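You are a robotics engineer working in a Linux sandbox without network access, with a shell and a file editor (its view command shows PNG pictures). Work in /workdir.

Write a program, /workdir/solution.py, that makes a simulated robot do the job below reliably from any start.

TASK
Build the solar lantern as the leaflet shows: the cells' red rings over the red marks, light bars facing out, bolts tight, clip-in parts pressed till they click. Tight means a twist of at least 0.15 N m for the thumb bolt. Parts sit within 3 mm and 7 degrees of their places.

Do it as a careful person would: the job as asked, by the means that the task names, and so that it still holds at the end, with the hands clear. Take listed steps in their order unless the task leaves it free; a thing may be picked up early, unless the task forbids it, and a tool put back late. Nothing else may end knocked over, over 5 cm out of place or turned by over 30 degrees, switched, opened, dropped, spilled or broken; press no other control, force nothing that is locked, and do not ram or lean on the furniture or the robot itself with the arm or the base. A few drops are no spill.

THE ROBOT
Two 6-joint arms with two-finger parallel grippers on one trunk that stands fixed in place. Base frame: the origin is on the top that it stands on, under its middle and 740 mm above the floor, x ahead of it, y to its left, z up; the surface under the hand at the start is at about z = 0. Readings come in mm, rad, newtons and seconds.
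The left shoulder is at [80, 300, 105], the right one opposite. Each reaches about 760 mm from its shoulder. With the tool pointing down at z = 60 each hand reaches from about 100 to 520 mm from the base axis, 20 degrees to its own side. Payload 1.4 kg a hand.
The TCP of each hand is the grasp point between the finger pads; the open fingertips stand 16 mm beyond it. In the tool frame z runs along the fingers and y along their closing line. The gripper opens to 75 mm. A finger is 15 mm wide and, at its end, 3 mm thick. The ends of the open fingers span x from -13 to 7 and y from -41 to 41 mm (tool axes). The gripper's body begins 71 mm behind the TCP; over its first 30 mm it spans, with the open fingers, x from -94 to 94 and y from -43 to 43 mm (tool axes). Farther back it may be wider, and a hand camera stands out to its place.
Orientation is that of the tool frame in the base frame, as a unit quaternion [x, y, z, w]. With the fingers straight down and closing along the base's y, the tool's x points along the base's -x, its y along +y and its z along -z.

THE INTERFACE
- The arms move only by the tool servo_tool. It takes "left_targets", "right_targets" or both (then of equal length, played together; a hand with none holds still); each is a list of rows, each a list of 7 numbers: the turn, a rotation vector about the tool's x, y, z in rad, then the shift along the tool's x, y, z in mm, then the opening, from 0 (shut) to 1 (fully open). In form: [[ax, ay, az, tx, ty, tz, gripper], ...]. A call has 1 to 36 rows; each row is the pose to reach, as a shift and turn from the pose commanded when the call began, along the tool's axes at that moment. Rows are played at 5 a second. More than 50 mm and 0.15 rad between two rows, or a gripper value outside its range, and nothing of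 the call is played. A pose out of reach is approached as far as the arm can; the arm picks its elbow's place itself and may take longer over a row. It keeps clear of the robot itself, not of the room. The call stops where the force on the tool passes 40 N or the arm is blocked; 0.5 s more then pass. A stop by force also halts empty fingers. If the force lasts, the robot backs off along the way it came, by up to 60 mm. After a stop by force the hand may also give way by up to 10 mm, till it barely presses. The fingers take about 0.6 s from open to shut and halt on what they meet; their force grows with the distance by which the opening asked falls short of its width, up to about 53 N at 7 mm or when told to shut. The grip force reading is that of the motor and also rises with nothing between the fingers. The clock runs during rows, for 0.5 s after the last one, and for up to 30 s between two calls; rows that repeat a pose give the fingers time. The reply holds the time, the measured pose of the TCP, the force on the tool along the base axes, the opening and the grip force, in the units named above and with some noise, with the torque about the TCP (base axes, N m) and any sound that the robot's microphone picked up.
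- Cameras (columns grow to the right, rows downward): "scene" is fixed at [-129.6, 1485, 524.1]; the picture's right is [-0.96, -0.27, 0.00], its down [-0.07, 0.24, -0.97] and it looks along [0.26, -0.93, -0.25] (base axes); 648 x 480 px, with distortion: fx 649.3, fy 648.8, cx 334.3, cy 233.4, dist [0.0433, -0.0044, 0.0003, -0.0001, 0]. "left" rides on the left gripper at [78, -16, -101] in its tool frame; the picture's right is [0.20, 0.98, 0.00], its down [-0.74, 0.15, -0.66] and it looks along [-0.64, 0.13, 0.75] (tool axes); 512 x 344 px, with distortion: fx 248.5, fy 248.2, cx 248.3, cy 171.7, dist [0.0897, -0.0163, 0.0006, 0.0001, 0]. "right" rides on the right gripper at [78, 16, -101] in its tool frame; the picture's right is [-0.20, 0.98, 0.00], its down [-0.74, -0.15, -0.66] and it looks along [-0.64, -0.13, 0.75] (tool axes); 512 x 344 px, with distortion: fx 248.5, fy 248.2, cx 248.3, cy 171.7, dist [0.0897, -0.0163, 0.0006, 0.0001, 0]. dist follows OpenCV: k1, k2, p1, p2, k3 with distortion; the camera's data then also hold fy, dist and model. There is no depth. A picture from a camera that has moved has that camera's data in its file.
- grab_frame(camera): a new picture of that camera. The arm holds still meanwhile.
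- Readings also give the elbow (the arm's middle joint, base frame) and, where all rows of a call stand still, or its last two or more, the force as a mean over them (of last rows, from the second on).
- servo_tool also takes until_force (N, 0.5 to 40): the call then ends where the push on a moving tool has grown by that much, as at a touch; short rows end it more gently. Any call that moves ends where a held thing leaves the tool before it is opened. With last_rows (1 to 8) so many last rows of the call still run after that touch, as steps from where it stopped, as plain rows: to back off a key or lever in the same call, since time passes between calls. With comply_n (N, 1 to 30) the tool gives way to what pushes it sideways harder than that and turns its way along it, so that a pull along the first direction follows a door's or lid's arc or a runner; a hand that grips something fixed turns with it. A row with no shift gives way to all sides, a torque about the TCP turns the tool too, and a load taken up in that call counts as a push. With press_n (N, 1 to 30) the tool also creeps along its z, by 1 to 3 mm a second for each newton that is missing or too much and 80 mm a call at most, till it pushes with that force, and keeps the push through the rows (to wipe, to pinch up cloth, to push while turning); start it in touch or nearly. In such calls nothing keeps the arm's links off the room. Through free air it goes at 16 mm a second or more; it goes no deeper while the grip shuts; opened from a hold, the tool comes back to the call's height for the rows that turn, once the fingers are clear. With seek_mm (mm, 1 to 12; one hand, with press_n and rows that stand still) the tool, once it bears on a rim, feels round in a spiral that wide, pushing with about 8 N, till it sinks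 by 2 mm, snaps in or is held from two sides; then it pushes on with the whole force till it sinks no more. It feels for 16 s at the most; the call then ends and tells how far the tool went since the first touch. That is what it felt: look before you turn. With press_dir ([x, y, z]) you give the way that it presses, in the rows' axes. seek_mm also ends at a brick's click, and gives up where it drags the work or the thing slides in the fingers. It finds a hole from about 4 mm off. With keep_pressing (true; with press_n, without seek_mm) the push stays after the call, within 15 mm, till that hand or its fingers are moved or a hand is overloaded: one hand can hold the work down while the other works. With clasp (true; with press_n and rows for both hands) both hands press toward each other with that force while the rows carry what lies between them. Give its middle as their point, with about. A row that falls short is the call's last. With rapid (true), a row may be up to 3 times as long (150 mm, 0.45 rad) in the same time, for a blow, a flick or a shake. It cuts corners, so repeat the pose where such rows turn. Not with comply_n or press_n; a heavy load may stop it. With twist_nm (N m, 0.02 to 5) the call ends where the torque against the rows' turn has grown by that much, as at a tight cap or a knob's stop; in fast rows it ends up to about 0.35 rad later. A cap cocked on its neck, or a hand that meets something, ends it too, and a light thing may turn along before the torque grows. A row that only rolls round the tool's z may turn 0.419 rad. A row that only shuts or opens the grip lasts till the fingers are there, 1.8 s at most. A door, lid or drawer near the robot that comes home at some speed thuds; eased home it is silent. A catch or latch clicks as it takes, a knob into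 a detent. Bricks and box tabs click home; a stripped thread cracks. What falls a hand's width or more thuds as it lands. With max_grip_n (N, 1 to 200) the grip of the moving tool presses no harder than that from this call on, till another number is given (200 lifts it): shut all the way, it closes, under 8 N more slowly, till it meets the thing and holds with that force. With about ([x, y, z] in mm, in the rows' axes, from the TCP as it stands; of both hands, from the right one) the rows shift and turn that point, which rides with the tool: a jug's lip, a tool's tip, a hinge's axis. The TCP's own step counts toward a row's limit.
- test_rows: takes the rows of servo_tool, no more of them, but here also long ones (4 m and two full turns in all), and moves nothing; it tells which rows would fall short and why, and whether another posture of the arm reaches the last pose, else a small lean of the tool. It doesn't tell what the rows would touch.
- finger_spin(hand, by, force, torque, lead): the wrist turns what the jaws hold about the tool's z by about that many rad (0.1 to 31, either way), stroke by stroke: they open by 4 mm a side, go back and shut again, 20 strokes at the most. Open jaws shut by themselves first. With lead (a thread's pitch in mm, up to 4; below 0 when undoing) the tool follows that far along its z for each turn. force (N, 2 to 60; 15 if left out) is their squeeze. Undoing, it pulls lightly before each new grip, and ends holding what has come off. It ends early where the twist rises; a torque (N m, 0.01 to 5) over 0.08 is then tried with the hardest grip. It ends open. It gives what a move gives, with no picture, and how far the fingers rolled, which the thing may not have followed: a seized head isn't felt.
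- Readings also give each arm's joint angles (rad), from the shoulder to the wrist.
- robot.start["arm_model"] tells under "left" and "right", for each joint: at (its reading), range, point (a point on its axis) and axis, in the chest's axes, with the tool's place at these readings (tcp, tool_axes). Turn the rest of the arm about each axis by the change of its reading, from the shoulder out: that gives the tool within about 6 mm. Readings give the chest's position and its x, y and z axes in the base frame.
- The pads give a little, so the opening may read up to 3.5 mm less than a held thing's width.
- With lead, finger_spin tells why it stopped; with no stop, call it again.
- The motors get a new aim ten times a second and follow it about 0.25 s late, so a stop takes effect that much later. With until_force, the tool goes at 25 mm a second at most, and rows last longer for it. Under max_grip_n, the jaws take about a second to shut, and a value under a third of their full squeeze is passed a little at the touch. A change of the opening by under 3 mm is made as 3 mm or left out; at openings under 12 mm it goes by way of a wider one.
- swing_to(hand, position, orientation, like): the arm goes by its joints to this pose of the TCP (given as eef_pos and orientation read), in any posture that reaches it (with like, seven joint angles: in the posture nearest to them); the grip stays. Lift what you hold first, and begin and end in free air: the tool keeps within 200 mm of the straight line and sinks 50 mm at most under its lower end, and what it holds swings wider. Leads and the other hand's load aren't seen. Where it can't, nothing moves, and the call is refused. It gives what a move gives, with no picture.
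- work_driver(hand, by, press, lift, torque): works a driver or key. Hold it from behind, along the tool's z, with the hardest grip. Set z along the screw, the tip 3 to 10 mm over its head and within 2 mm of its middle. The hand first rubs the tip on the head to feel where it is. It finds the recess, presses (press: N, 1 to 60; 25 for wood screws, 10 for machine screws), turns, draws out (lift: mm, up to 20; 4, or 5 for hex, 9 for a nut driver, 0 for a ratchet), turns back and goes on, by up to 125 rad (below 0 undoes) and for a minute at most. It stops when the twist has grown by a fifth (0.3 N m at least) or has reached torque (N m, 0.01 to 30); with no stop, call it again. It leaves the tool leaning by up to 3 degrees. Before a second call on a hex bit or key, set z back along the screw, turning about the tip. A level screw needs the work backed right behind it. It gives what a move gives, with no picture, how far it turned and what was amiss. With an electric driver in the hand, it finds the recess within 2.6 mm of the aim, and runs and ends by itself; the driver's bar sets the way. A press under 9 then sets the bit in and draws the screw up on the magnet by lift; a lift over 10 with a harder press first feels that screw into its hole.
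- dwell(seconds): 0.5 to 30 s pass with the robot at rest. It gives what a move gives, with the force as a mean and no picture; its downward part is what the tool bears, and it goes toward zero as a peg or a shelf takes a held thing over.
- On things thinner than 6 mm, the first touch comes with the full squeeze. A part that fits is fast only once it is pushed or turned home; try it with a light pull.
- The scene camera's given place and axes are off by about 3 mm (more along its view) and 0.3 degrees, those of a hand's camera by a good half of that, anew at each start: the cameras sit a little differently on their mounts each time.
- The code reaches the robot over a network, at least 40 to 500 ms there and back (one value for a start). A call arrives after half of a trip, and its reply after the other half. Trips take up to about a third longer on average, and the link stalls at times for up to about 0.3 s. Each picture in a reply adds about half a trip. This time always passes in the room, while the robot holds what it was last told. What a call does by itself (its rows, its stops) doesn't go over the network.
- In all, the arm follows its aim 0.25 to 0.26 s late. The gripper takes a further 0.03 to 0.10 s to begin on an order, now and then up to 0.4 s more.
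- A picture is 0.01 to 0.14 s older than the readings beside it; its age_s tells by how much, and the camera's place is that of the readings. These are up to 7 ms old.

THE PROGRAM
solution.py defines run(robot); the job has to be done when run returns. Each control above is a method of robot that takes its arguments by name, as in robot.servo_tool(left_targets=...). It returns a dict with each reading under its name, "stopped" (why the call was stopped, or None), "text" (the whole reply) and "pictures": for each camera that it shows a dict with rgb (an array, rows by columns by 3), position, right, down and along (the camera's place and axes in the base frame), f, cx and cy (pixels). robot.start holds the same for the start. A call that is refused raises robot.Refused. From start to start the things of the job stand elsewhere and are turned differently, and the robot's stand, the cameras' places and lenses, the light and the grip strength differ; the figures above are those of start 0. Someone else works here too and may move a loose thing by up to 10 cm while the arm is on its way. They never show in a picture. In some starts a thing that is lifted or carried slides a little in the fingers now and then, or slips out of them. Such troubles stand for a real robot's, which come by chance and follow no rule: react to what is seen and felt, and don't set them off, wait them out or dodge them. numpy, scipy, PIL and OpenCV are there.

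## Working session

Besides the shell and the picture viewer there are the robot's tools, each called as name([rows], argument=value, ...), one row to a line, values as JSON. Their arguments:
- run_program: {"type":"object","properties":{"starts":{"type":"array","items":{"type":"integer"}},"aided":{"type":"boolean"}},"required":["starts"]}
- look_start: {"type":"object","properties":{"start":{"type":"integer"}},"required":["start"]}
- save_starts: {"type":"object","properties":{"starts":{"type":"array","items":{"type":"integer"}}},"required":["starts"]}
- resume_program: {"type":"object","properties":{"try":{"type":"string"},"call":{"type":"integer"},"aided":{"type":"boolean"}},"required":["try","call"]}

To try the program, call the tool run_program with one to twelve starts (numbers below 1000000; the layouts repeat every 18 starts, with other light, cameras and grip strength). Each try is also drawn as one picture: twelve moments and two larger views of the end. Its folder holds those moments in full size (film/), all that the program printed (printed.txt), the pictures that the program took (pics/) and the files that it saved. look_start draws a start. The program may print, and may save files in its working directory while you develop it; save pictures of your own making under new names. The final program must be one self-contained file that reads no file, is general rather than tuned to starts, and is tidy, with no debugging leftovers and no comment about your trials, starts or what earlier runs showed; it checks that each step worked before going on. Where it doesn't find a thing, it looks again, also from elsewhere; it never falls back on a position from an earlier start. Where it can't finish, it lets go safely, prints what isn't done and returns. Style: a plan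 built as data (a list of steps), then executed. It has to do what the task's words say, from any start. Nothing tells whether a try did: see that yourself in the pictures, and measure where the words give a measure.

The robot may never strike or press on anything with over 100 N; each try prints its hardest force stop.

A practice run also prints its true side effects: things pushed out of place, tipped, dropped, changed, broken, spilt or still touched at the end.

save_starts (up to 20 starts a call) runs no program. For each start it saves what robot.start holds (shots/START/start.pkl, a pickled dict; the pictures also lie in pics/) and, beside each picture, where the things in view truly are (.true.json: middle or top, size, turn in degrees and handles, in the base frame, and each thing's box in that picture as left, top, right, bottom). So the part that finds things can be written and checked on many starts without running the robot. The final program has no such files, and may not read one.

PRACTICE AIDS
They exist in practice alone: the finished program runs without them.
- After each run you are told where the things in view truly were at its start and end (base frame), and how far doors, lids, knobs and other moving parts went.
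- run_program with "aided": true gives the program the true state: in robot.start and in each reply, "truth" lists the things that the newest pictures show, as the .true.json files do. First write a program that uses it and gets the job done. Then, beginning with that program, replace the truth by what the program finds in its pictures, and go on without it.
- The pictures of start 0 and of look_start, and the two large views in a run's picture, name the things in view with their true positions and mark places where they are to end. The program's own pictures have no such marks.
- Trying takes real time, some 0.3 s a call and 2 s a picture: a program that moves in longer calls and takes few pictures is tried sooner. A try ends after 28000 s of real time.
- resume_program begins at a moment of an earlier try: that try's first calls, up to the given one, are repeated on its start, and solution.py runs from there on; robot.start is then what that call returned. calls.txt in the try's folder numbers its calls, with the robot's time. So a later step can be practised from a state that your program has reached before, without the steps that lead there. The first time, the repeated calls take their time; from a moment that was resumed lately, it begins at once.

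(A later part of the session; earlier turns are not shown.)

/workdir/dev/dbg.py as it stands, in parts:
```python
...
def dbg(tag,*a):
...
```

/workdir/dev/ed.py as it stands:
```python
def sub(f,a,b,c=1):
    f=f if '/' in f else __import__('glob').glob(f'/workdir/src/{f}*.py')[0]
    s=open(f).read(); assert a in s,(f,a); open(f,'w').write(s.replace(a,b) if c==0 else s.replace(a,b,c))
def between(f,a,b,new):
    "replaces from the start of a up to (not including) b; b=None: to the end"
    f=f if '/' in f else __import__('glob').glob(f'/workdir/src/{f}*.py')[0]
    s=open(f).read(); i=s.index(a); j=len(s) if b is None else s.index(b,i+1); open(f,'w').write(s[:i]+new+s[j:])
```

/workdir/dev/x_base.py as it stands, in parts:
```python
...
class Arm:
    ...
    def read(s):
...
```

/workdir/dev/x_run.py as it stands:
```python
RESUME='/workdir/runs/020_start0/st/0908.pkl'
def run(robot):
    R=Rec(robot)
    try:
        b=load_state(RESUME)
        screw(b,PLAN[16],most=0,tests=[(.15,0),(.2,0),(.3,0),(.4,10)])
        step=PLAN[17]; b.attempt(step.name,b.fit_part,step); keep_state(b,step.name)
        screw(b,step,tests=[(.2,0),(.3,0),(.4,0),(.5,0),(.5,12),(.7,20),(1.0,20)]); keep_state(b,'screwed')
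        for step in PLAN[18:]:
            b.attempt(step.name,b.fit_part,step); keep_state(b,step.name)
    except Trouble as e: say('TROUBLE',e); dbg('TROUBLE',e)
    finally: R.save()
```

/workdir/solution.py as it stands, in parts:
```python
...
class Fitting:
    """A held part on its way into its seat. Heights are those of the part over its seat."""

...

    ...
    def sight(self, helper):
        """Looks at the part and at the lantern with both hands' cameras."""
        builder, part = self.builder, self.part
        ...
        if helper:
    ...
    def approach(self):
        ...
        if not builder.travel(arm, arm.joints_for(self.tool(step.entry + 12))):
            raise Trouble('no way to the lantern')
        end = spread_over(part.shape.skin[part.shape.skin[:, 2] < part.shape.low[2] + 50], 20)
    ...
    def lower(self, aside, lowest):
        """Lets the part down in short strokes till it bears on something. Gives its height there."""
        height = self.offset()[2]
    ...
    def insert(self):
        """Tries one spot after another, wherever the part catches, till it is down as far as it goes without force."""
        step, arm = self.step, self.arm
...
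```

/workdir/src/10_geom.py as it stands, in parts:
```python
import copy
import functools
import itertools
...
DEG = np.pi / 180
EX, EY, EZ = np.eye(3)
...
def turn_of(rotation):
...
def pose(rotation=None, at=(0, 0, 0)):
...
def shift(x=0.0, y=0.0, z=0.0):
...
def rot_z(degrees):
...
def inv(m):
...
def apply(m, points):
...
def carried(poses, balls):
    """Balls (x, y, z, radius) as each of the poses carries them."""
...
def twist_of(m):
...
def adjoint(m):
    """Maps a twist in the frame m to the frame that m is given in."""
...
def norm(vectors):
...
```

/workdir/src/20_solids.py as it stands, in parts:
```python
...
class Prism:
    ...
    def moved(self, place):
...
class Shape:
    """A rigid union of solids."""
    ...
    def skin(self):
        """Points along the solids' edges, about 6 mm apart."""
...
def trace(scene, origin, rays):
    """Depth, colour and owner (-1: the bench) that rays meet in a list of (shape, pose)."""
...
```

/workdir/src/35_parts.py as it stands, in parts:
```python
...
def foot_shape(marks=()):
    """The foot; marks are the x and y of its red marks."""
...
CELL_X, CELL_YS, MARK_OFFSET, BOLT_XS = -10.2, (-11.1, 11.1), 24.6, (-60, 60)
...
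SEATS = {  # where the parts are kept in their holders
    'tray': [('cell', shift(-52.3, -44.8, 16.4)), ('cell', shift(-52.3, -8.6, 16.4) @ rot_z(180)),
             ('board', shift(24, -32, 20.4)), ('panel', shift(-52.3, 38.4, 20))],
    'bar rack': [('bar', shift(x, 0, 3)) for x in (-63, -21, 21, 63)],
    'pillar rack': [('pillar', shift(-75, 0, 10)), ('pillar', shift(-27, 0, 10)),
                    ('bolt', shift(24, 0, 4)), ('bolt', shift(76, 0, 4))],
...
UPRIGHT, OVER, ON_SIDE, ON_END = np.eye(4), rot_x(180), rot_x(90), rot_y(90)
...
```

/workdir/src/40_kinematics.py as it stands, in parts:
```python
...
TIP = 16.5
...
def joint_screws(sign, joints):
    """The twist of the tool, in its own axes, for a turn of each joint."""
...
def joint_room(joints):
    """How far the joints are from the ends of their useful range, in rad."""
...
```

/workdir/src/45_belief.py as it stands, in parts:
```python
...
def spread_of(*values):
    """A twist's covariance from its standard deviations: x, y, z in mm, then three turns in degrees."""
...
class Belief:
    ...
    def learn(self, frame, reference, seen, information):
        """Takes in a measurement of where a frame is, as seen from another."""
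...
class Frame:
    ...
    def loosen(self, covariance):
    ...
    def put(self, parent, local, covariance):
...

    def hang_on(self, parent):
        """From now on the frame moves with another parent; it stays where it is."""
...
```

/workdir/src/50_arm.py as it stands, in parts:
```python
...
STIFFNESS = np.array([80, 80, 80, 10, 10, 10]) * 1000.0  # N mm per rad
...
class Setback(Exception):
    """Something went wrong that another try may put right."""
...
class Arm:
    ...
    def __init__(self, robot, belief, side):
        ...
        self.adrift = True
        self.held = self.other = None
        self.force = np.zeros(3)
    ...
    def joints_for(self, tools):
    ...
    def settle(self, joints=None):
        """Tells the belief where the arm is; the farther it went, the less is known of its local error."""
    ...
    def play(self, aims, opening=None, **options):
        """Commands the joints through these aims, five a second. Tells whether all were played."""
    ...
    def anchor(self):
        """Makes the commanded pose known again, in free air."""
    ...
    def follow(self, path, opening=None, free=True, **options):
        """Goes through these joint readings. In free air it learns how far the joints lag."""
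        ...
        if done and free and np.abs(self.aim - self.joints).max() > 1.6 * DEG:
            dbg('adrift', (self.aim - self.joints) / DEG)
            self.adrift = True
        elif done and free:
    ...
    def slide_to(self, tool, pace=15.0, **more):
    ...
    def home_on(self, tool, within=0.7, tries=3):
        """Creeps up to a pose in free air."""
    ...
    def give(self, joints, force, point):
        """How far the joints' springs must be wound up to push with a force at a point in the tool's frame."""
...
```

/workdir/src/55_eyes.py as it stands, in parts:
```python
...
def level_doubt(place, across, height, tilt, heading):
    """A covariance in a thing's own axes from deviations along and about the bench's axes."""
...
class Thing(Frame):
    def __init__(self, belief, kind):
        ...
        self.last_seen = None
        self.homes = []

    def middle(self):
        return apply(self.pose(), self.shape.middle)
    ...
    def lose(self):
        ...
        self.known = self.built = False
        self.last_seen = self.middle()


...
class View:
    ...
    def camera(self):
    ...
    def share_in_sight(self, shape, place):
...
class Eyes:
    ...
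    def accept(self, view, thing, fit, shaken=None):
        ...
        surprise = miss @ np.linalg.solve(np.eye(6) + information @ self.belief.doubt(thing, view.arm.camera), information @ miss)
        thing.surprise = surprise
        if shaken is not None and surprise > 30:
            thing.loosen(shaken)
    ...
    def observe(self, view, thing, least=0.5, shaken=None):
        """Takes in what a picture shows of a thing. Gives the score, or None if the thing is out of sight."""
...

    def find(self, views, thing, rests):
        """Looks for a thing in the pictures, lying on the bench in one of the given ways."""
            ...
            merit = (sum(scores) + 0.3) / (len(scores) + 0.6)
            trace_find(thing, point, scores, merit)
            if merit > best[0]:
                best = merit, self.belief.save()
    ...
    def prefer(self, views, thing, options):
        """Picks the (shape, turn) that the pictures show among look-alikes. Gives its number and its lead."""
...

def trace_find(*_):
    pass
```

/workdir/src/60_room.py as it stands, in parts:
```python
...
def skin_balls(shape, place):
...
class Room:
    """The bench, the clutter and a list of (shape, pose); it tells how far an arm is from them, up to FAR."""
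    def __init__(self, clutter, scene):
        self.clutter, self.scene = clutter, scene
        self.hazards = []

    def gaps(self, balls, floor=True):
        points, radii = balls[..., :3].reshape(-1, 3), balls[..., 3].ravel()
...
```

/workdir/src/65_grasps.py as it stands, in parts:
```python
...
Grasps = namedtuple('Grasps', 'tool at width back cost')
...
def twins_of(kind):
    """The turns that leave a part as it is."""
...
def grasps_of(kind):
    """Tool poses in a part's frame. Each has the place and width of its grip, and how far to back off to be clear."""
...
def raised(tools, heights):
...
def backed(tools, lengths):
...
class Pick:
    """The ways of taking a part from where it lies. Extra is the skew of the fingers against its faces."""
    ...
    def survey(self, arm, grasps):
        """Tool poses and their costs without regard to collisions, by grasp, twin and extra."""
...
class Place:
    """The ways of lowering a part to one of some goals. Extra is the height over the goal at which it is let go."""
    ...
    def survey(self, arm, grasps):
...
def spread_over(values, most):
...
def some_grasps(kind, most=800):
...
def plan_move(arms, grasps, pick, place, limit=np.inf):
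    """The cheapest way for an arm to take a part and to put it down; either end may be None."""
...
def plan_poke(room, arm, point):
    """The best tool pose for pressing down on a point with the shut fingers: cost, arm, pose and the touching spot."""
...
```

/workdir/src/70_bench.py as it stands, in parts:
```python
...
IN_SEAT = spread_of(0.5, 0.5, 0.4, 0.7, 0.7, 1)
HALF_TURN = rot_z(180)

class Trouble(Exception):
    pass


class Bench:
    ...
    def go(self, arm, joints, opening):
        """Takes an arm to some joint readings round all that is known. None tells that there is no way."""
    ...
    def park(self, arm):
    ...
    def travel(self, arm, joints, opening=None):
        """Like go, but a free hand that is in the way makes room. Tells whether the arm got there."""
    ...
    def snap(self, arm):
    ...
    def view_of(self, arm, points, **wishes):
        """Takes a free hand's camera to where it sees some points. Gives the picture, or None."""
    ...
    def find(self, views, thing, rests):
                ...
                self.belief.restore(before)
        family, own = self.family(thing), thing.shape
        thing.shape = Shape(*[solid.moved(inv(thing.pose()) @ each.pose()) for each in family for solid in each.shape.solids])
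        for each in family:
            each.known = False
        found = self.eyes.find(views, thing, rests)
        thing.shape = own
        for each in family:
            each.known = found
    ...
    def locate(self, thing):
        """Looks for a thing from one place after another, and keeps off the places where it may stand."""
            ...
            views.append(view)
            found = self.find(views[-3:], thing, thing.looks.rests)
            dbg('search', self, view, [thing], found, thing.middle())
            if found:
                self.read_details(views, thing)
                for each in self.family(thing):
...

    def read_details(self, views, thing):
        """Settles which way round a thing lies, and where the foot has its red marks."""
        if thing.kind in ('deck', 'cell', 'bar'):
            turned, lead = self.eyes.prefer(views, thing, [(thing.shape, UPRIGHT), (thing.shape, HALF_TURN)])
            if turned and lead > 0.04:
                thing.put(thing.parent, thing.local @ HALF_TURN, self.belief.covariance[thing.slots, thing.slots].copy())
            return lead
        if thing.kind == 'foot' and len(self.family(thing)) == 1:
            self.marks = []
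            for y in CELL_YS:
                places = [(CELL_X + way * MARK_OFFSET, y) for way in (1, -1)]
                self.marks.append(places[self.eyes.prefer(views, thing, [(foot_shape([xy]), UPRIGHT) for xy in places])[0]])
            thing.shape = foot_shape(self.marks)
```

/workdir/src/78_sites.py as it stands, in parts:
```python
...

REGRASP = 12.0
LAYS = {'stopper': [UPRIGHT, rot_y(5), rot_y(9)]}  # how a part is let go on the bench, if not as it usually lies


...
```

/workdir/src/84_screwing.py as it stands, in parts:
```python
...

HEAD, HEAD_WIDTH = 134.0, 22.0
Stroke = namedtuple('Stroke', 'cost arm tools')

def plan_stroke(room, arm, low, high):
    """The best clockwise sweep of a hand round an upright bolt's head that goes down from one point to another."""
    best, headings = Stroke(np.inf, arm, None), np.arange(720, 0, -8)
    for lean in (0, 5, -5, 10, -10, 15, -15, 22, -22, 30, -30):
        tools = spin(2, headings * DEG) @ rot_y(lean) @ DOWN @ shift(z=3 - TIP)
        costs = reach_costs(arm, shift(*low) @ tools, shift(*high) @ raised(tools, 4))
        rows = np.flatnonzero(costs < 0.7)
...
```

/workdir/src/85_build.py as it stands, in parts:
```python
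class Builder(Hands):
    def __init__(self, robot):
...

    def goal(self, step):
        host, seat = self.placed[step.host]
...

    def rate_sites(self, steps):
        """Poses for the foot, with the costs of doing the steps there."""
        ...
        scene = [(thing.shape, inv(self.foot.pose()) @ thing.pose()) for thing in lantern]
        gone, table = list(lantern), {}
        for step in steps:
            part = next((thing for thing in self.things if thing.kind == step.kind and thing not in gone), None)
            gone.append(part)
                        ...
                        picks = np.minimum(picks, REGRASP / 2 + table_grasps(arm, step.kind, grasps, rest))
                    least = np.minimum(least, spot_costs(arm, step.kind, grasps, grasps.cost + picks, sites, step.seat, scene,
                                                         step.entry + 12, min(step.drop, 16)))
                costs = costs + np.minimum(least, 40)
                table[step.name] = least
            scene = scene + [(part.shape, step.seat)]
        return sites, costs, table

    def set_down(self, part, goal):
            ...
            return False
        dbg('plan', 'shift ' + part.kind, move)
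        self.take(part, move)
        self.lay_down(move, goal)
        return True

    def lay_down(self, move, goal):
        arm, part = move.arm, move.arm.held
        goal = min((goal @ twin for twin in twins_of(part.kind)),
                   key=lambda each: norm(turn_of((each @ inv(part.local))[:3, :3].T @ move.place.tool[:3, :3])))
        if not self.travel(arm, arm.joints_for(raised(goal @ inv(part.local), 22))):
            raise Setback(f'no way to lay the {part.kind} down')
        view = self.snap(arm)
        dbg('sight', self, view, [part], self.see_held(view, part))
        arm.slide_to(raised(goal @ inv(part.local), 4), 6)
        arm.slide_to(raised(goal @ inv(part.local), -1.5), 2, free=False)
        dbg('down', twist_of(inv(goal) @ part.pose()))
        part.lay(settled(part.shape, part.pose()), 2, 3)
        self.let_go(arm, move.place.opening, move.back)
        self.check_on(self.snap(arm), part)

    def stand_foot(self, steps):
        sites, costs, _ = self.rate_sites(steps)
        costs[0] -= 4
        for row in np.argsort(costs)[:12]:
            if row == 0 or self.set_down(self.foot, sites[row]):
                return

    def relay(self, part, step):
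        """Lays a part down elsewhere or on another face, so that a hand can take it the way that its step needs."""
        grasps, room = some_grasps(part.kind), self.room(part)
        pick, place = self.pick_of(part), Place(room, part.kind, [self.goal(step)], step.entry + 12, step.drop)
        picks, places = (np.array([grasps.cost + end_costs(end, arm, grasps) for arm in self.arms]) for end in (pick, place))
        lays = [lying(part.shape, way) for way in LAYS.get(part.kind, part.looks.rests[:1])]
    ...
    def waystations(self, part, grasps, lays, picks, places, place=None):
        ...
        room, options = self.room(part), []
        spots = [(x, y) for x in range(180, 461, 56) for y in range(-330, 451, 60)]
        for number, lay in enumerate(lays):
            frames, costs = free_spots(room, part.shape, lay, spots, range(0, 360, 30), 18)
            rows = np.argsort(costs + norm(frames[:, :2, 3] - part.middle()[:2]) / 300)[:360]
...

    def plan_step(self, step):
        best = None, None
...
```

```bash
cd /workdir; mkdir -p bak; cp -r src bak/src_ctx6a; cat > /tmp/e.py <<'E'
exec(open('/workdir/dev/ed.py').read())
sub('50',"            dbg('adrift', (self.aim - self.joints) / DEG)\n","")
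sub('50',"self.held = self.other = None","self.held = self.other = self.move = self.hold = None")
sub('55',"        thing.surprise = surprise\n","")
sub('55',"            trace_find(thing, point, scores, merit)\n","")
between('55',"\n\ndef trace_find",None,"")
sub('70',"""            found = self.find(views[-3:], thing, thing.looks.rests)
            dbg('search', self, view, [thing], found, thing.middle())
            if found:
""","""            if self.find(views[-3:], thing, thing.looks.rests):
""")
sub('70',"""class Trouble(Exception):
    pass
""","""class Trouble(Exception):
    \"\"\"The job cannot go on.\"\"\"
""")
sub('70',"""        family, own = self.family(thing), thing.shape
        thing.shape = Shape(*[solid.moved(inv(thing.pose()) @ each.pose()) for each in family for solid in each.shape.solids])
""","""        family, own = self.family(thing), (thing.shape, thing.looks)
        thing.looks = self.looks_of(thing)
        thing.shape = Shape(*[solid.moved(inv(thing.pose()) @ each.pose()) for each in family for solid in each.shape.solids])
""")
sub('70',"        thing.shape = own\n","        thing.shape, thing.looks = own\n")
sub('70',"""    def find(self, views, thing, rests):""","""    def looks_of(self, thing):
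        \"\"\"A lantern shows its topmost plate, and a holder that has been half emptied shows its own grey.\"\"\"
        family = self.family(thing)
        plates = [each for each in family[1:] if each.looks.paint == 'green']
        if plates:
            spot = apply(inv(thing.pose()) @ plates[-1].pose(), plates[-1].looks.spot)
            return thing.looks._replace(paint='green', spot=spot, area=5000)
        if len(family) <= len(SEATS.get(thing.kind, ())):
            return thing.looks._replace(paint='grey', spot=thing.shape.high * EZ, area=3.5 * thing.shape.high[:2].prod())
        return thing.looks

    def find(self, views, thing, rests):""")
E
python3 /tmp/e.py
cat > src/75_hands.py <<'E'
# ---------------------------------------------------------------- taking and placing

SQUEEZE = {'globe': 20}
CREEP, SLIDE = spread_of(0.2, 0.05, 0.2, 0.1, 0.3, 0.1), spread_of(4, 0.2, 4, 0.5, 8, 0.5)
IN_GRIP = np.diag(1 / np.array([np.inf, 0.3, np.inf, 1 * DEG, np.inf, 1 * DEG]) ** 2)


class Hands(Bench):
    def root_of(self, thing):
        return self.root_of(thing.parent) if isinstance(thing.parent, Thing) else thing

    def lift_of(self, part):
        """How far a part has to rise to be well clear of what it sits in."""
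        own = self.family(part)
        around = Room(None, [(each.shape, each.pose()) for each in self.family(self.root_of(part)) if each not in own])
        heights = np.arange(0, 150, 3.0)
        gaps = around.gaps(carried(raised(part.pose(), heights), skin_balls(part.shape, UPRIGHT)))
        return 22 + heights[gaps < 2].max(initial=0)

    def pick_of(self, part):
        return Pick(self.room(*self.family(part)), part.kind, part.pose(), self.lift_of(part))

    def check_on(self, view, part):
        """Makes sure by a picture that a loose part is where it was."""
        root = self.root_of(part)
        root.loosen(level_doubt(root.pose(), 0.5, 0.05, 0.05, 0.5))
        below = own = self.see_lying(view, root)
        if root is not part:
            own = self.eyes.observe(view, part, 0.4, 4 * IN_SEAT)
        if (own or 0) < (0.3 if root is not part and (below or 0) > 0.5 else 0.42):
            self.lose(root if (below or 1) < 0.35 else part)
            raise Setback(f'the {part.kind} is not where it was')
        if part.kind != 'foot' and self.read_details([view], part):
            raise Setback(f'the {part.kind} lies the other way round')

    def take(self, part, move):
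        """Grips a part and lifts it."""
        arm, pick = move.arm, move.pick
        grasp = inv(part.pose()) @ pick.tool
        if not self.travel(arm, arm.joints_for(backed(pick.tool, move.back)), pick.opening):
            raise Setback(f'no way to the {part.kind}')
        self.check_on(self.snap(arm), part)
        tool = part.pose() @ grasp
        arm.slide_to(backed(tool, move.back - 6))
        arm.slide_to(backed(tool, 5), 10)
        if norm(twist_of(inv(backed(tool, 5)) @ arm.hand.pose())[:3]) > 5:
            arm.slide_to(backed(tool, move.back), 10)
            raise Setback(f'something is in the way to the {part.kind}')
        arm.home_on(backed(tool, 5), 1.0, 2)
        arm.slide_to(tool, 3, free=False)
        arm.home_on(tool, 1.4, 1)
        lift = self.lift_of(part)
        arm.settle()
        arm.grip(0, SQUEEZE.get(part.kind, 200))
        if not -min(4.5, 0.7 * move.width) < arm.width - move.width < 2:
            arm.grip(pick.opening)
            arm.slide_to(backed(tool, move.back), 10)
            self.lose(part)
            raise Setback(f'the fingers missed the {part.kind}')
        part.hang_on(arm.hand)
        self.align(part, arm, move.hold, grasp)
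        arm.held, arm.held_width, arm.move, arm.hold = part, arm.width, move, inv(part.local)
        arm.slide_to(raised(arm.hand.pose(), lift), 10)
        self.see_held(self.snap(arm), part)

    def align(self, part, arm, hold, grasp):
        """The fingers centre a part and turn its faces their way."""
        wanted = min((inv(twin @ hold) for twin in twins_of(part.kind)),
                     key=lambda local: norm(turn_of(local[:3, :3].T @ inv(grasp)[:3, :3])))
        to_part = adjoint(inv(part.local))
        part.loosen(to_part @ spread_of(0.8, 4, 0.8, 8, 1.5, 5) @ to_part.T)
        to_tool = adjoint(wanted)
        self.belief.learn(part, arm.hand, wanted, to_tool.T @ IN_GRIP @ to_tool)

    def plan_held(self, arm, place):
        """The best way to put a held part down with the grip as it is now."""
        arm.hold = inv(arm.held.local)
        grip = Grasps(*[np.array([value]) for value in (arm.hold, EZ, arm.move.width, arm.move.back, 0.0)])
        return plan_move([arm], grip, None, place)

    def see_held(self, view, part):
        """Follows a held part, which may have slid between the fingers."""
        to_part = adjoint(inv(part.local))
        part.loosen(to_part @ CREEP @ to_part.T)
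        return self.eyes.observe(view, part, 0.38, to_part @ SLIDE @ to_part.T)

    def see_lying(self, view, thing):
        """Follows a thing on the bench, which may have been nudged."""
        return self.eyes.observe(view, thing, 0.42, level_doubt(thing.pose(), 5, 0.05, 0.05, 4))

    @staticmethod
    def push(arm, force, point, rows=6):
        """Winds the arm up to press down with a force at a point in the tool's frame, then lets off."""
        start, wound = arm.aim, arm.give(arm.joints, -force * EZ, point)
        arm.play([start + wound * share for share in (*np.linspace(0, 1, rows + 1)[1:], 1, 1)])
        arm.play([arm.aim + (arm.joints - arm.aim) * share for share in (0.4, 0.7, 0.85)])

    @staticmethod
    def let_go(arm, opening, back):
        arm.held = None
        arm.play([arm.aim + (arm.joints - arm.aim) * 0.7])
        arm.grip(opening)
        arm.slide_to(backed(arm.hand.pose(), back), 10)

    def poke(self, point, force):
        """Presses down on a point with the shut fingers' ends."""
        cost, arm, tool, tip = min((plan_poke(self.room(), arm, point) for arm in self.arms), key=lambda plan: plan[0])
        if cost == np.inf or not self.travel(arm, arm.joints_for(raised(tool, 14)), 0):
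            return
        arm.slide_to(raised(tool, 4), 4)
        arm.home_on(raised(tool, 4), 0.7)
        arm.slide_to(raised(tool, -6), 2, free=False)
        self.push(arm, force, tip)
        arm.slide_to(raised(arm.hand.pose(), 16), 8)

    def clicks(self):
        return sum(arm.clicks for arm in self.arms)
E
cat > src/80_plan.py <<'E'
# ---------------------------------------------------------------- the plan

# seat: the part's pose in the foot's frame. entry, clip: the heights over the seat at which it first meets what takes it
# and at which its clip stops it. drop: how far over the seat it may be let go. press: the push that sends it home, in N.
Step = namedtuple('Step', 'name kind host seat entry clip drop press')
# twist: in N m, with room for the joints' friction.
Tighten = namedtuple('Tighten', 'name host twist')
PLAN = [
    Step('first cell', 'cell', 'foot', shift(CELL_X, CELL_YS[0], 14.7), 9, 5, 3, 16),
    Step('second cell', 'cell', 'foot', shift(CELL_X, CELL_YS[1], 14.7), 9, 5, 3, 16),
    Step('dimmer board', 'board', 'foot', shift(38, 0, 12.2), 3, 0, 1, 8),
    Step('deck', 'deck', 'foot', shift(0, 0, 15), 31, 0, 0, 8),
    Step('port stopper', 'stopper', 'deck', shift(-38, 0, 29.6), 5.8, 2.3, 0, 22),
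    Step('dimmer knob', 'knob', 'deck', shift(38, 0, 36.5), 9.7, 2, 0, 22),
    Step('lamp core', 'core', 'deck', shift(0, 0, 39.7), 14.3, 0, 0, 8),
    *[Step(f'light bar {k + 1}', 'bar', 'lamp core', rot_z(90 * k) @ shift(0, -11.05, 44), 33.7, 0, 22, 0) for k in range(4)],
    Step('globe', 'globe', 'deck', shift(0, 0, 35.4), 60.6, 0, 0, 0),
    Step('mirror disc', 'disc', 'globe', shift(0, 0, 100.4), 9, 0, 0, 0),
    *[Step(f'pillar {k + 1}', 'pillar', 'deck', shift(x, 0, 35.4), 7.7, 0, 0, 0) for k, x in enumerate(BOLT_XS)],
    Step('roof', 'roof', 'deck', shift(0, 0, 117.5), 6, 0, 0, 8),
    *[Step(f'thumb bolt {k + 1}', 'bolt', 'roof', shift(x, 0, 12), 121.5, 0, 0, 0) for k, x in enumerate(BOLT_XS)],
    *[Tighten(f'tightening thumb bolt {k}', f'thumb bolt {k}', 0.3) for k in (1, 2)],
    Step('solar panel', 'panel', 'roof', shift(0, 0, 131.9), 1.6, 1, 3, 22),
    Step('handle', 'handle', 'roof', shift(0, 0, 133.5), 7.6, 2, 3, 22),
]
E
cat > src/83_fitting.py <<'E'
# ---------------------------------------------------------------- fitting a held part

SEARCH = [(*(0.5 * np.sqrt(k) * np.array([np.cos(2.4 * k), np.sin(2.4 * k)])), np.sin(1.3 * k)) for k in range(18)]
LET_GO = spread_of(0.7, 0.7, 3, 2, 2, 2)


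class Fitting:
    """A held part on its way into its seat. Heights are those of the part over its seat."""

    def __init__(self, builder, step, move):
        self.builder, self.step, self.move = builder, step, move
        self.arm, self.part = move.arm, move.arm.held
        wanted = (inv(builder.goal(step)) @ move.place.tool @ self.part.local)[:3, :3]
        self.clicks_before = builder.clicks()
        self.twin = max(twins_of(step.kind), key=lambda twin: np.trace(twin[:3, :3].T @ wanted))

    def goal(self):
        return self.builder.goal(self.step) @ self.twin

    def tool(self, height, aside=(0, 0, 0)):
        """Where the hand has to be. Aside are two shifts and a turn; the turn moves the part's ends by as many mm."""
        swing = rot_z(aside[2] / max(self.part.shape.high[0], 15) / DEG * (self.part.looks.turns > 0))
        return shift(*aside[:2], height) @ self.goal() @ swing @ inv(self.part.local)

    def offset(self):
        return self.part.pose()[:3, 3] - self.goal()[:3, 3]

    def clicked(self):
        return self.step.clip > 0 and self.builder.clicks() > self.clicks_before

    def doubt(self):
        """How unsure the place of the part over its seat is, sideways, in mm."""
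        rows = self.part.pose()[:2, :3]
        doubt = self.builder.belief.doubt(self.part, self.builder.placed[self.step.host][0])[:3, :3]
        return np.sqrt(np.linalg.eigvalsh(rows @ doubt @ rows.T)[-1])

    def sight(self, helper):
        """Looks at the part and at the lantern with both hands' cameras."""
        builder, arm, part = self.builder, self.arm, self.part
        view = builder.snap(arm)
        builder.see_held(view, part)
        builder.see_lantern(view, self.step)
        if helper:
            builder.see_lantern(helper, self.step)
            to_part = adjoint(inv(part.local))
            builder.eyes.observe(helper, part, 0.38, 0.5 * to_part @ SLIDE @ to_part.T)
        slid = twist_of(part.local @ arm.hold)
        if builder.read_details([view, helper or view], part) or norm(slid[:3]) > 5 or abs(slid[4]) > 8 * DEG:
            self.withdraw()
            raise Setback(f'the {part.kind} does not lie in the fingers as planned')

    def withdraw(self):
        self.arm.slide_to(raised(self.arm.hand.pose(), max(self.step.entry + 12 - self.offset()[2], 1)), 5)

    def approach(self):
        builder, arm, step, part = self.builder, self.arm, self.step, self.part
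        if not builder.travel(arm, arm.joints_for(self.tool(step.entry + 12))):
            builder.put_aside(arm)
            raise Setback('no way to the lantern')
        end = spread_over(part.shape.skin[part.shape.skin[:, 2] < part.shape.low[2] + 50], 20)
        eyes = [arm.camera.pose()[:3, 3]]
        for _ in range(3):
            points = np.vstack([apply(part.pose(), end), apply(raised(self.goal(), step.entry - 10), end)])
            self.sight(builder.view_of(arm.other, points, pitch=30, unlike=eyes))
            eyes = eyes[1:] + [arm.other.camera.pose()[:3, 3]]
            if self.doubt() < 0.8:
                break
        arm.slide_to(self.tool(step.entry + 4), 4)
        self.sight(builder.snap(arm.other))

    def lower(self, aside, lowest):
        """Lets the part down in short strokes till it bears on something. Gives its height there."""
        height = self.offset()[2]
        while True:
            self.arm.slide_to(self.tool(max(height - 8.5, lowest - 5), aside), 2.2, free=False)
            before, height = height, self.offset()[2]
            if height <= lowest or height > before - 5:
                return height

    def insert(self):
        """Tries one spot after another, wherever the part catches, till it is down as far as it goes without force."""
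        step, arm = self.step, self.arm
        lowest = max(self.move.place.extra, step.clip)
        lowest += np.clip((step.entry - lowest) / 2, 1.5, 2.5)
        caught = step.entry
        for count, aside in enumerate(SEARCH):
            arm.slide_to(self.tool(caught + 2.5, aside), 3)
            if count % 5 == 4:
                self.sight(self.builder.snap(arm.other))
            arm.home_on(self.tool(caught + 2.5, aside), 0.6, 1)
            caught = self.lower(aside, lowest)
            if caught <= lowest or self.clicked():
                return
        self.withdraw()
        raise Setback(f'the {step.kind} does not go in')

    def release(self):
        builder, step, arm, part, move = self.builder, self.step, self.arm, self.part, self.move
        if move.place.extra == 0 and step.press:
            builder.push(arm, step.press, apply(part.local, part.shape.low * EZ))
        host = builder.placed[step.host][0]
        part.put(host, inv(host.pose()) @ self.goal(), LET_GO)
        builder.let_go(arm, move.place.opening, move.back)

    def inspect(self):
        """Looks at the part where it should sit, from elsewhere too if need be. Tells whether it was seen."""
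        builder, part = self.builder, self.part
        points, eyes, scores = apply(part.pose(), spread_over(part.shape.skin, 30)), [], []
        for count, arm in enumerate([self.arm, self.arm.other] * 2):
            view = builder.snap(arm) if count < 2 else builder.view_of(arm, points, pitch=35, unlike=eyes)
            if view:
                eyes.append(view.camera()[:3, 3])
                builder.see_lantern(view, self.step)
                scores.append(builder.eyes.observe(view, part, 0.38) or 0)
            if count and max(scores) > 0.5:
                break
        return max(scores) > 0.38

    def misfit(self):
        """How far the part is beside its seat, and how high over it at the most."""
        shifts = apply(self.part.pose(), self.part.shape.skin) - apply(self.goal(), self.part.shape.skin)
        return norm(self.offset()[:2]), max(self.offset()[2], 0.7 * shifts[:, 2].max())

    def secure(self):
        """Presses the part till it clicks or sits. If it lies askew, it has to be taken up again."""
        builder, step, part = self.builder, self.step, self.part
        for again in range(4):
            if not self.inspect() and not self.clicked():
                builder.lose(part)
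                raise Setback(f'the {part.kind} is not in its place')
            beside, over = self.misfit()
            if self.clicked() or (beside < 2.8 and over < 2.4 and not step.clip):
                return
            if again == 3 or beside > 4 or not step.press:
                break
            builder.poke(apply(part.pose(), part.shape.high * EZ), step.press + 4 * again)
            if self.clicked():
                part.put(part.parent, inv(part.parent.pose()) @ self.goal(), IN_SEAT)
                return
            part.loosen(LET_GO)
        raise Setback(f'the {part.kind} does not sit right')

    def run(self):
        self.approach()
        self.insert()
        self.release()
        self.secure()
        self.part.built = True
        self.builder.placed[self.step.name] = self.part, self.builder.seat_of(self.step) @ self.twin
E
cat >> src/84_screwing.py <<'E'


class Screwing:
    """A thumb bolt that stands in its thread is run down with a light grip and then tightened."""

    def __init__(self, builder, step):
        self.builder, self.step = builder, step
        self.bolt, seat = builder.placed[step.host]
        high = self.head()[:3, 3]
        low = high - (high[2] - (seat[2, 3] + HEAD - THREAD)) * EZ
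        _, self.arm, self.tools = min((plan_stroke(builder.room(self.bolt), arm, low, high) for arm in builder.arms),
                                      key=lambda stroke: stroke.cost)
        if self.tools is None:
            raise Trouble('no hand can turn the bolt')

    def head(self):
        return shift(*apply(self.bolt.pose(), HEAD * EZ))

    def look(self):
        view = self.builder.snap(self.arm)
        self.builder.see_lantern(view, self.step)
        self.bolt.loosen(spread_of(0.2, 0.2, 0.7, 0.05, 0.05, 0))
        self.builder.eyes.observe(view, self.bolt, 0.38)

    def swing_back(self, number):
        """Opens the fingers and takes them round to a numbered place in the stroke."""
        arm, path = self.arm, self.arm.joints_for(self.head() @ self.tools)
        if arm.opening < HEAD_WIDTH:
            arm.grip(HEAD_WIDTH + 9)
        if arm.adrift:
            arm.anchor()
        now = np.nanargmin(norm(path - arm.joints))
        arm.follow([joints for joints in path[np.linspace(now, number, abs(now - number) + 1).astype(int)]
                    if np.isfinite(joints).all()])
        self.look()
        arm.home_on(self.head() @ self.tools[number], 0.8, 1)

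    def sweep(self):
        """One stroke. Tells whether the bolt went round freely."""
        arm = self.arm
        self.swing_back(0)
        arm.grip(0, 14)
        if abs(arm.width - HEAD_WIDTH) > 4:
            raise Setback('the fingers missed the bolt')
        path = [joints + arm.give(joints, -3 * EZ, ON_HEAD) for joints in arm.joints_for(self.head() @ self.tools[1:])
                if np.isfinite(joints).all()]
        return arm.follow(path, free=False, twist_nm=0.15)

    def tighten(self):
        """Winds the wrist up against the bolt, time after time. Tells whether the bolt bore the twist."""
        arm, borne = self.arm, 0
        self.swing_back(len(self.tools) // 3)
        arm.grip(0, 45)
        for count in range(8):
            down = -EZ @ arm.hand.pose()[:3, :3]
            screws = joint_screws(arm.sign, arm.joints)
            rates = np.linalg.solve(screws, np.r_[np.cross(ON_HEAD, down), down])
            aim = (arm.joints + screws[3:].T @ down * 1000 * self.step.twist / STIFFNESS
                   + arm.give(arm.joints, -min(2 * count, 10) * EZ, ON_HEAD) + np.where(rates > 0, *arm.lag) * (abs(rates) > 0.05))
            arm.play([arm.aim + (aim - arm.aim) * share for share in (0.25, 0.5, 0.75, 1, 1, 1)])
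            borne += rates @ (STIFFNESS * (arm.aim - arm.joints)) / 1000 > self.step.twist
            if borne == 2:
                break
        arm.play([arm.aim + (arm.joints - arm.aim) * share for share in (0.5, 0.85)])
        return borne == 2

    def run(self):
        builder, arm = self.builder, self.arm
        builder.park(arm.other)
        middle = self.tools[len(self.tools) // 2]
        if not any(builder.travel(arm, joints, HEAD_WIDTH + 12) for back in (16, 12, 8)
                   for joints in [arm.joints_for(backed(self.head() @ middle, back))] if joint_room(joints) > -0.02):
            raise Setback('no way to the bolt')
        self.look()
        arm.slide_to(self.head() @ middle, 5)
        strokes = int(THREAD / PITCH * 360 / (STROKE_STEP * (len(self.tools) - 1)))
        try:
            for count in range(2 * strokes):
                if (not self.sweep() or (count > strokes and count % 3 == 0)) and self.tighten():
                    break
            else:
                raise Setback('the bolt does not get tight')
        finally:
            builder.let_go(arm, HEAD_WIDTH + 12, 16)
        builder.placed[self.step.name] = builder.placed[self.step.host]
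E
python3 - <<'E'
exec(open('/workdir/dev/ed.py').read())
sub('84',"HEAD, HEAD_WIDTH = 134.0, 22.0\n","HEAD, HEAD_WIDTH, THREAD, PITCH, STROKE_STEP = 134.0, 22.0, 5.5, 0.8, 8\nON_HEAD = (TIP - 3) * EZ\n")
sub('84',"np.arange(720, 0, -8)","np.arange(720, 0, -STROKE_STEP)")
sub('84',"shift(z=3 - TIP)","shift(*-ON_HEAD)")
sub('84',"shift(*high) @ raised(tools, 4))","backed(shift(*high) @ tools, 6))")
between('70',"    def read_details(",None,'''    def read_details(self, views, thing):
        """Settles which way round a thing lies, and where the foot has its red marks. Tells whether it was mistaken."""
        if thing.kind in ('deck', 'cell', 'bar'):
            turned, lead = self.eyes.prefer(views, thing, [(thing.shape, UPRIGHT), (thing.shape, HALF_TURN)])
            thing.lead += -lead if turned else lead
            if thing.lead < -0.02:
                thing.turn_about(HALF_TURN)
                thing.lead *= -1
                return True
        if thing.kind == 'foot' and len(self.family(thing)) == 1:
            self.marks = []
            for y in CELL_YS:
                places = [(CELL_X + way * MARK_OFFSET, y) for way in (1, -1)]
                self.marks.append(places[self.eyes.prefer(views, thing, [(foot_shape([xy]), UPRIGHT) for xy in places])[0]])
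            thing.shape = foot_shape(self.marks)
        return False
''')
sub('70',"        self.hazards = []\n        self.overviews = []\n","        self.hazards, self.marks = [], []\n")
sub('55',"        self.homes = []\n","        self.homes = []\n        self.lead = 0.0  # how much the pictures favour this way round over the other\n")
sub('55',"        self.last_seen = self.middle()\n","        self.last_seen, self.lead = self.middle(), 0.0\n")
sub('45','''    def hang_on(self, parent):''','''    def turn_about(self, step):
        """The frame was believed to lie one way round, and lies another."""
        back, covariance = adjoint(inv(step)), self.belief.covariance
        self.local = self.local @ step
        covariance[self.slots] = back @ covariance[self.slots]
        covariance[:, self.slots] = covariance[:, self.slots] @ back.T

    def hang_on(self, parent):''')
# builder
sub('85',"class Builder(Hands):","""# ---------------------------------------------------------------- the build

class Builder(Hands):""")
between('85',"    def goal(self, step):","    def rate_sites",'''    def seat_of(self, step):
        """A cell is turned so that its ring comes over the mark in its pocket."""
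        turned = step.kind == 'cell' and any(x < CELL_X and y == step.seat[1, 3] for x, y in self.marks)
        return step.seat @ HALF_TURN if turned else step.seat

    def goal(self, step):
        host, seat = self.placed[step.host]
        return host.pose() @ inv(seat) @ self.seat_of(step)

    def anchors(self, step):
        names = dict.fromkeys(['foot', 'deck', 'roof', step.host])
        return [self.placed[name][0] for name in names if name in self.placed and self.placed[name][0].kind != 'bolt']

    def see_lantern(self, view, step):
        """Follows the lantern by the parts of it that matter for a step."""
        self.foot.loosen(level_doubt(self.foot.pose(), 0.6, 0.02, 0.02, 0.5))
        anchors = self.anchors(step)
        plain = any(view.share_in_sight(thing.shape, thing.pose()) > 0.6 for thing in anchors)
        for shaken in (0, 1):
            self.foot.loosen(shaken * level_doubt(self.foot.pose(), 6, 0.02, 0.02, 5))
            scores = [score for thing in anchors for score in [self.eyes.observe(view, thing, 0.42)] if score is not None]
            if not plain or max(scores, default=1) > 0.42:
                return
        self.lose(self.foot)
        raise Setback('the lantern is not where it was')

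''')
sub('85',"        gone, table = list(lantern), {}\n        for step in steps:\n","        gone = list(lantern)\n        for step in (step for step in steps if isinstance(step, Step)):\n")
sub('85',"sites, step.seat, scene,\n                                                         step.entry","sites, self.seat_of(step),\n                                                         scene, step.entry")
sub('85',"                table[step.name] = least\n","")
sub('85',"return sites, costs, table","return sites, costs")
sub('85',"sites, costs, _ = self","sites, costs = self")
sub('85',"        dbg('plan', 'shift ' + part.kind, move)\n","")
between('85',"        self.take(part, move)\n        self.lay_down","    def stand_foot",'''        self.take(part, move)
        self.lay_down(move)
        return True

    def lay_down(self, move):
        arm, part = move.arm, move.arm.held
        goal = move.place.tool @ inv(move.hold)
        if not self.travel(arm, arm.joints_for(raised(goal @ inv(part.local), 22))):
            raise Setback(f'no way to lay the {part.kind} down')
        self.see_held(self.snap(arm), part)
        arm.slide_to(raised(goal @ inv(part.local), 4), 6)
        arm.slide_to(raised(goal @ inv(part.local), -1.5), 2, free=False)
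        part.lay(settled(part.shape, part.pose()), 2, 3)
        self.let_go(arm, move.place.opening, move.back)
        self.check_on(self.snap(arm), part)

    def put_aside(self, arm):
        """Lays what a hand holds on a free spot of the bench, in a way that its grip allows."""
        part, room = arm.held, self.room(*self.family(arm.held))
        ways = [*LAYS.get(part.kind, ()), *part.looks.rests]
        for clear, way in itertools.product((25, 10), ways + [way @ HALF_TURN for way in ways]):
            lay = lying(part.shape, way)
            frames, costs = free_spots(room, part.shape, lay, SPARE_PLACES, range(0, 360, 30), clear)
            rows = np.argsort(costs + norm(frames[:, :2, 3] - arm.base[:2, 3] - (260, 0)) / 150)
            for batch in np.array_split(frames[rows[:240]], 4) if len(rows) > 4 else ():
                move = self.plan_held(arm, Place(room, part.kind, batch @ lay, 22, 0))
                if move:
                    return self.lay_down(move)
        raise Trouble(f'there is no place to put the {part.kind} down')

''')
sub('85',"        spots = [(x, y) for x in range(180, 461, 56) for y in range(-330, 451, 60)]\n","")
sub('85',"free_spots(room, part.shape, lay, spots, range(0, 360, 30), 18)","free_spots(room, part.shape, lay, SPARE_PLACES, range(0, 360, 30), 18)")
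sub('78',"REGRASP = 12.0\n","REGRASP = 12.0\nSPARE_PLACES = [(x, y) for x in range(180, 461, 56) for y in range(-330, 451, 60)]\n")
sub('85',"        pick, place = self.pick_of(part), Place(room, part.kind, [self.goal(step)], step.entry + 12, step.drop)\n","        pick, place = self.pick_of(part), self.place_of(step, part)\n")
sub('85',"grasps, room = some_grasps(part.kind), self.room(part)\n        pick, place","grasps = some_grasps(part.kind)\n        pick, place")
between('85',"    def plan_step(",None,'''    def place_of(self, step, part):
        return Place(self.room(part), step.kind, [self.goal(step)], step.entry + 12, step.drop)

    def plan_step(self, step):
        """The best part for a step and the way to bring it; a part that has left its holder comes first."""
        parts = [part for part in self.things if part.kind == step.kind and not part.built]
        parts = [part for part in parts if self.root_of(part).kind not in SEATS] or parts
        best = parts[0], None
        for part in parts:
            limit = best[1].cost - 0.5 if best[1] else np.inf
            move = plan_move(self.arms, grasps_of(step.kind), self.pick_of(part), self.place_of(step, part), limit)
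            best = (part, move) if move else best
        return best

    def fit_part(self, step):
        for arm in self.arms:
            if arm.held:
                move = arm.held.kind == step.kind and self.plan_held(arm, self.place_of(step, arm.held))
                if move:
                    return Fitting(self, step, move).run()
                self.put_aside(arm)
        part, move = self.plan_step(step)
        for _ in range(4):
            if not move and self.relay(part, step):
                part, move = self.plan_step(step)
        if not move:
            raise Trouble(f'no hand can bring the {step.kind} to its place')
        self.take(part, move)
        return Fitting(self, step, move).run()

    def do(self, step):
        if isinstance(step, Tighten):
            Screwing(self, step).run()
        else:
            self.fit_part(step)

    def recover(self):
        """Finds whatever is lost."""
        for thing in self.things:
            if not thing.known and thing.parent is None and not self.locate(thing):
                raise Trouble(f'the {thing.kind} is not to be found')

    def attempt(self, name, action, *arguments):
        for _ in range(8):
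            try:
                self.recover()
                return action(*arguments)
            except Setback as setback:
                print(f'{name}: {setback}; trying again', flush=True)
        raise Trouble(f'{name} failed time after time')

    def build(self, plan):
        self.survey()
        self.attempt('standing the foot', self.stand_foot, plan)
        for step in plan:
            self.attempt(step.name, self.do, step)

    def stand_back(self):
        """Lays down what the hands still hold, and takes them clear."""
        for arm in self.arms:
            with contextlib.suppress(Setback, Trouble):
                if arm.held:
                    self.put_aside(arm)
        for arm in 2 * self.arms:
            with contextlib.suppress(Setback):
                self.park(arm)
''')
sub('85',"    def stand_foot(self, steps):\n","    def stand_foot(self, steps):\n        for arm in self.arms:\n            if arm.held:\n                self.put_aside(arm)\n")
sub('10',"import copy\n","import contextlib\nimport copy\n")
open('/workdir/src/90_run.py','w').write('''def run(robot):
    builder = Builder(robot)
    try:
        builder.build(PLAN)
    except (Trouble, Setback, robot.Refused) as trouble:
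        print(f'Stopped: {trouble}')
    builder.stand_back()
    undone = [step.name for step in PLAN if step.name not in builder.placed]
    print('Not done: ' + ', '.join(undone) if undone else 'The lantern is built.')
''')
E
grep -n "dbg" src/*; sed -n '/def lay_down/,/def put_aside/p' src/85_build.py
```

```text
    def lay_down(self, move):
        arm, part = move.arm, move.arm.held
        goal = move.place.tool @ inv(move.hold)
        if not self.travel(arm, arm.joints_for(raised(goal @ inv(part.local), 22))):
            raise Setback(f'no way to lay the {part.kind} down')
        self.see_held(self.snap(arm), part)
        arm.slide_to(raised(goal @ inv(part.local), 4), 6)
        arm.slide_to(raised(goal @ inv(part.local), -1.5), 2, free=False)
        part.lay(settled(part.shape, part.pose()), 2, 3)
        self.let_go(arm, move.place.opening, move.back)
        self.check_on(self.snap(arm), part)

    def put_aside(self, arm):
```

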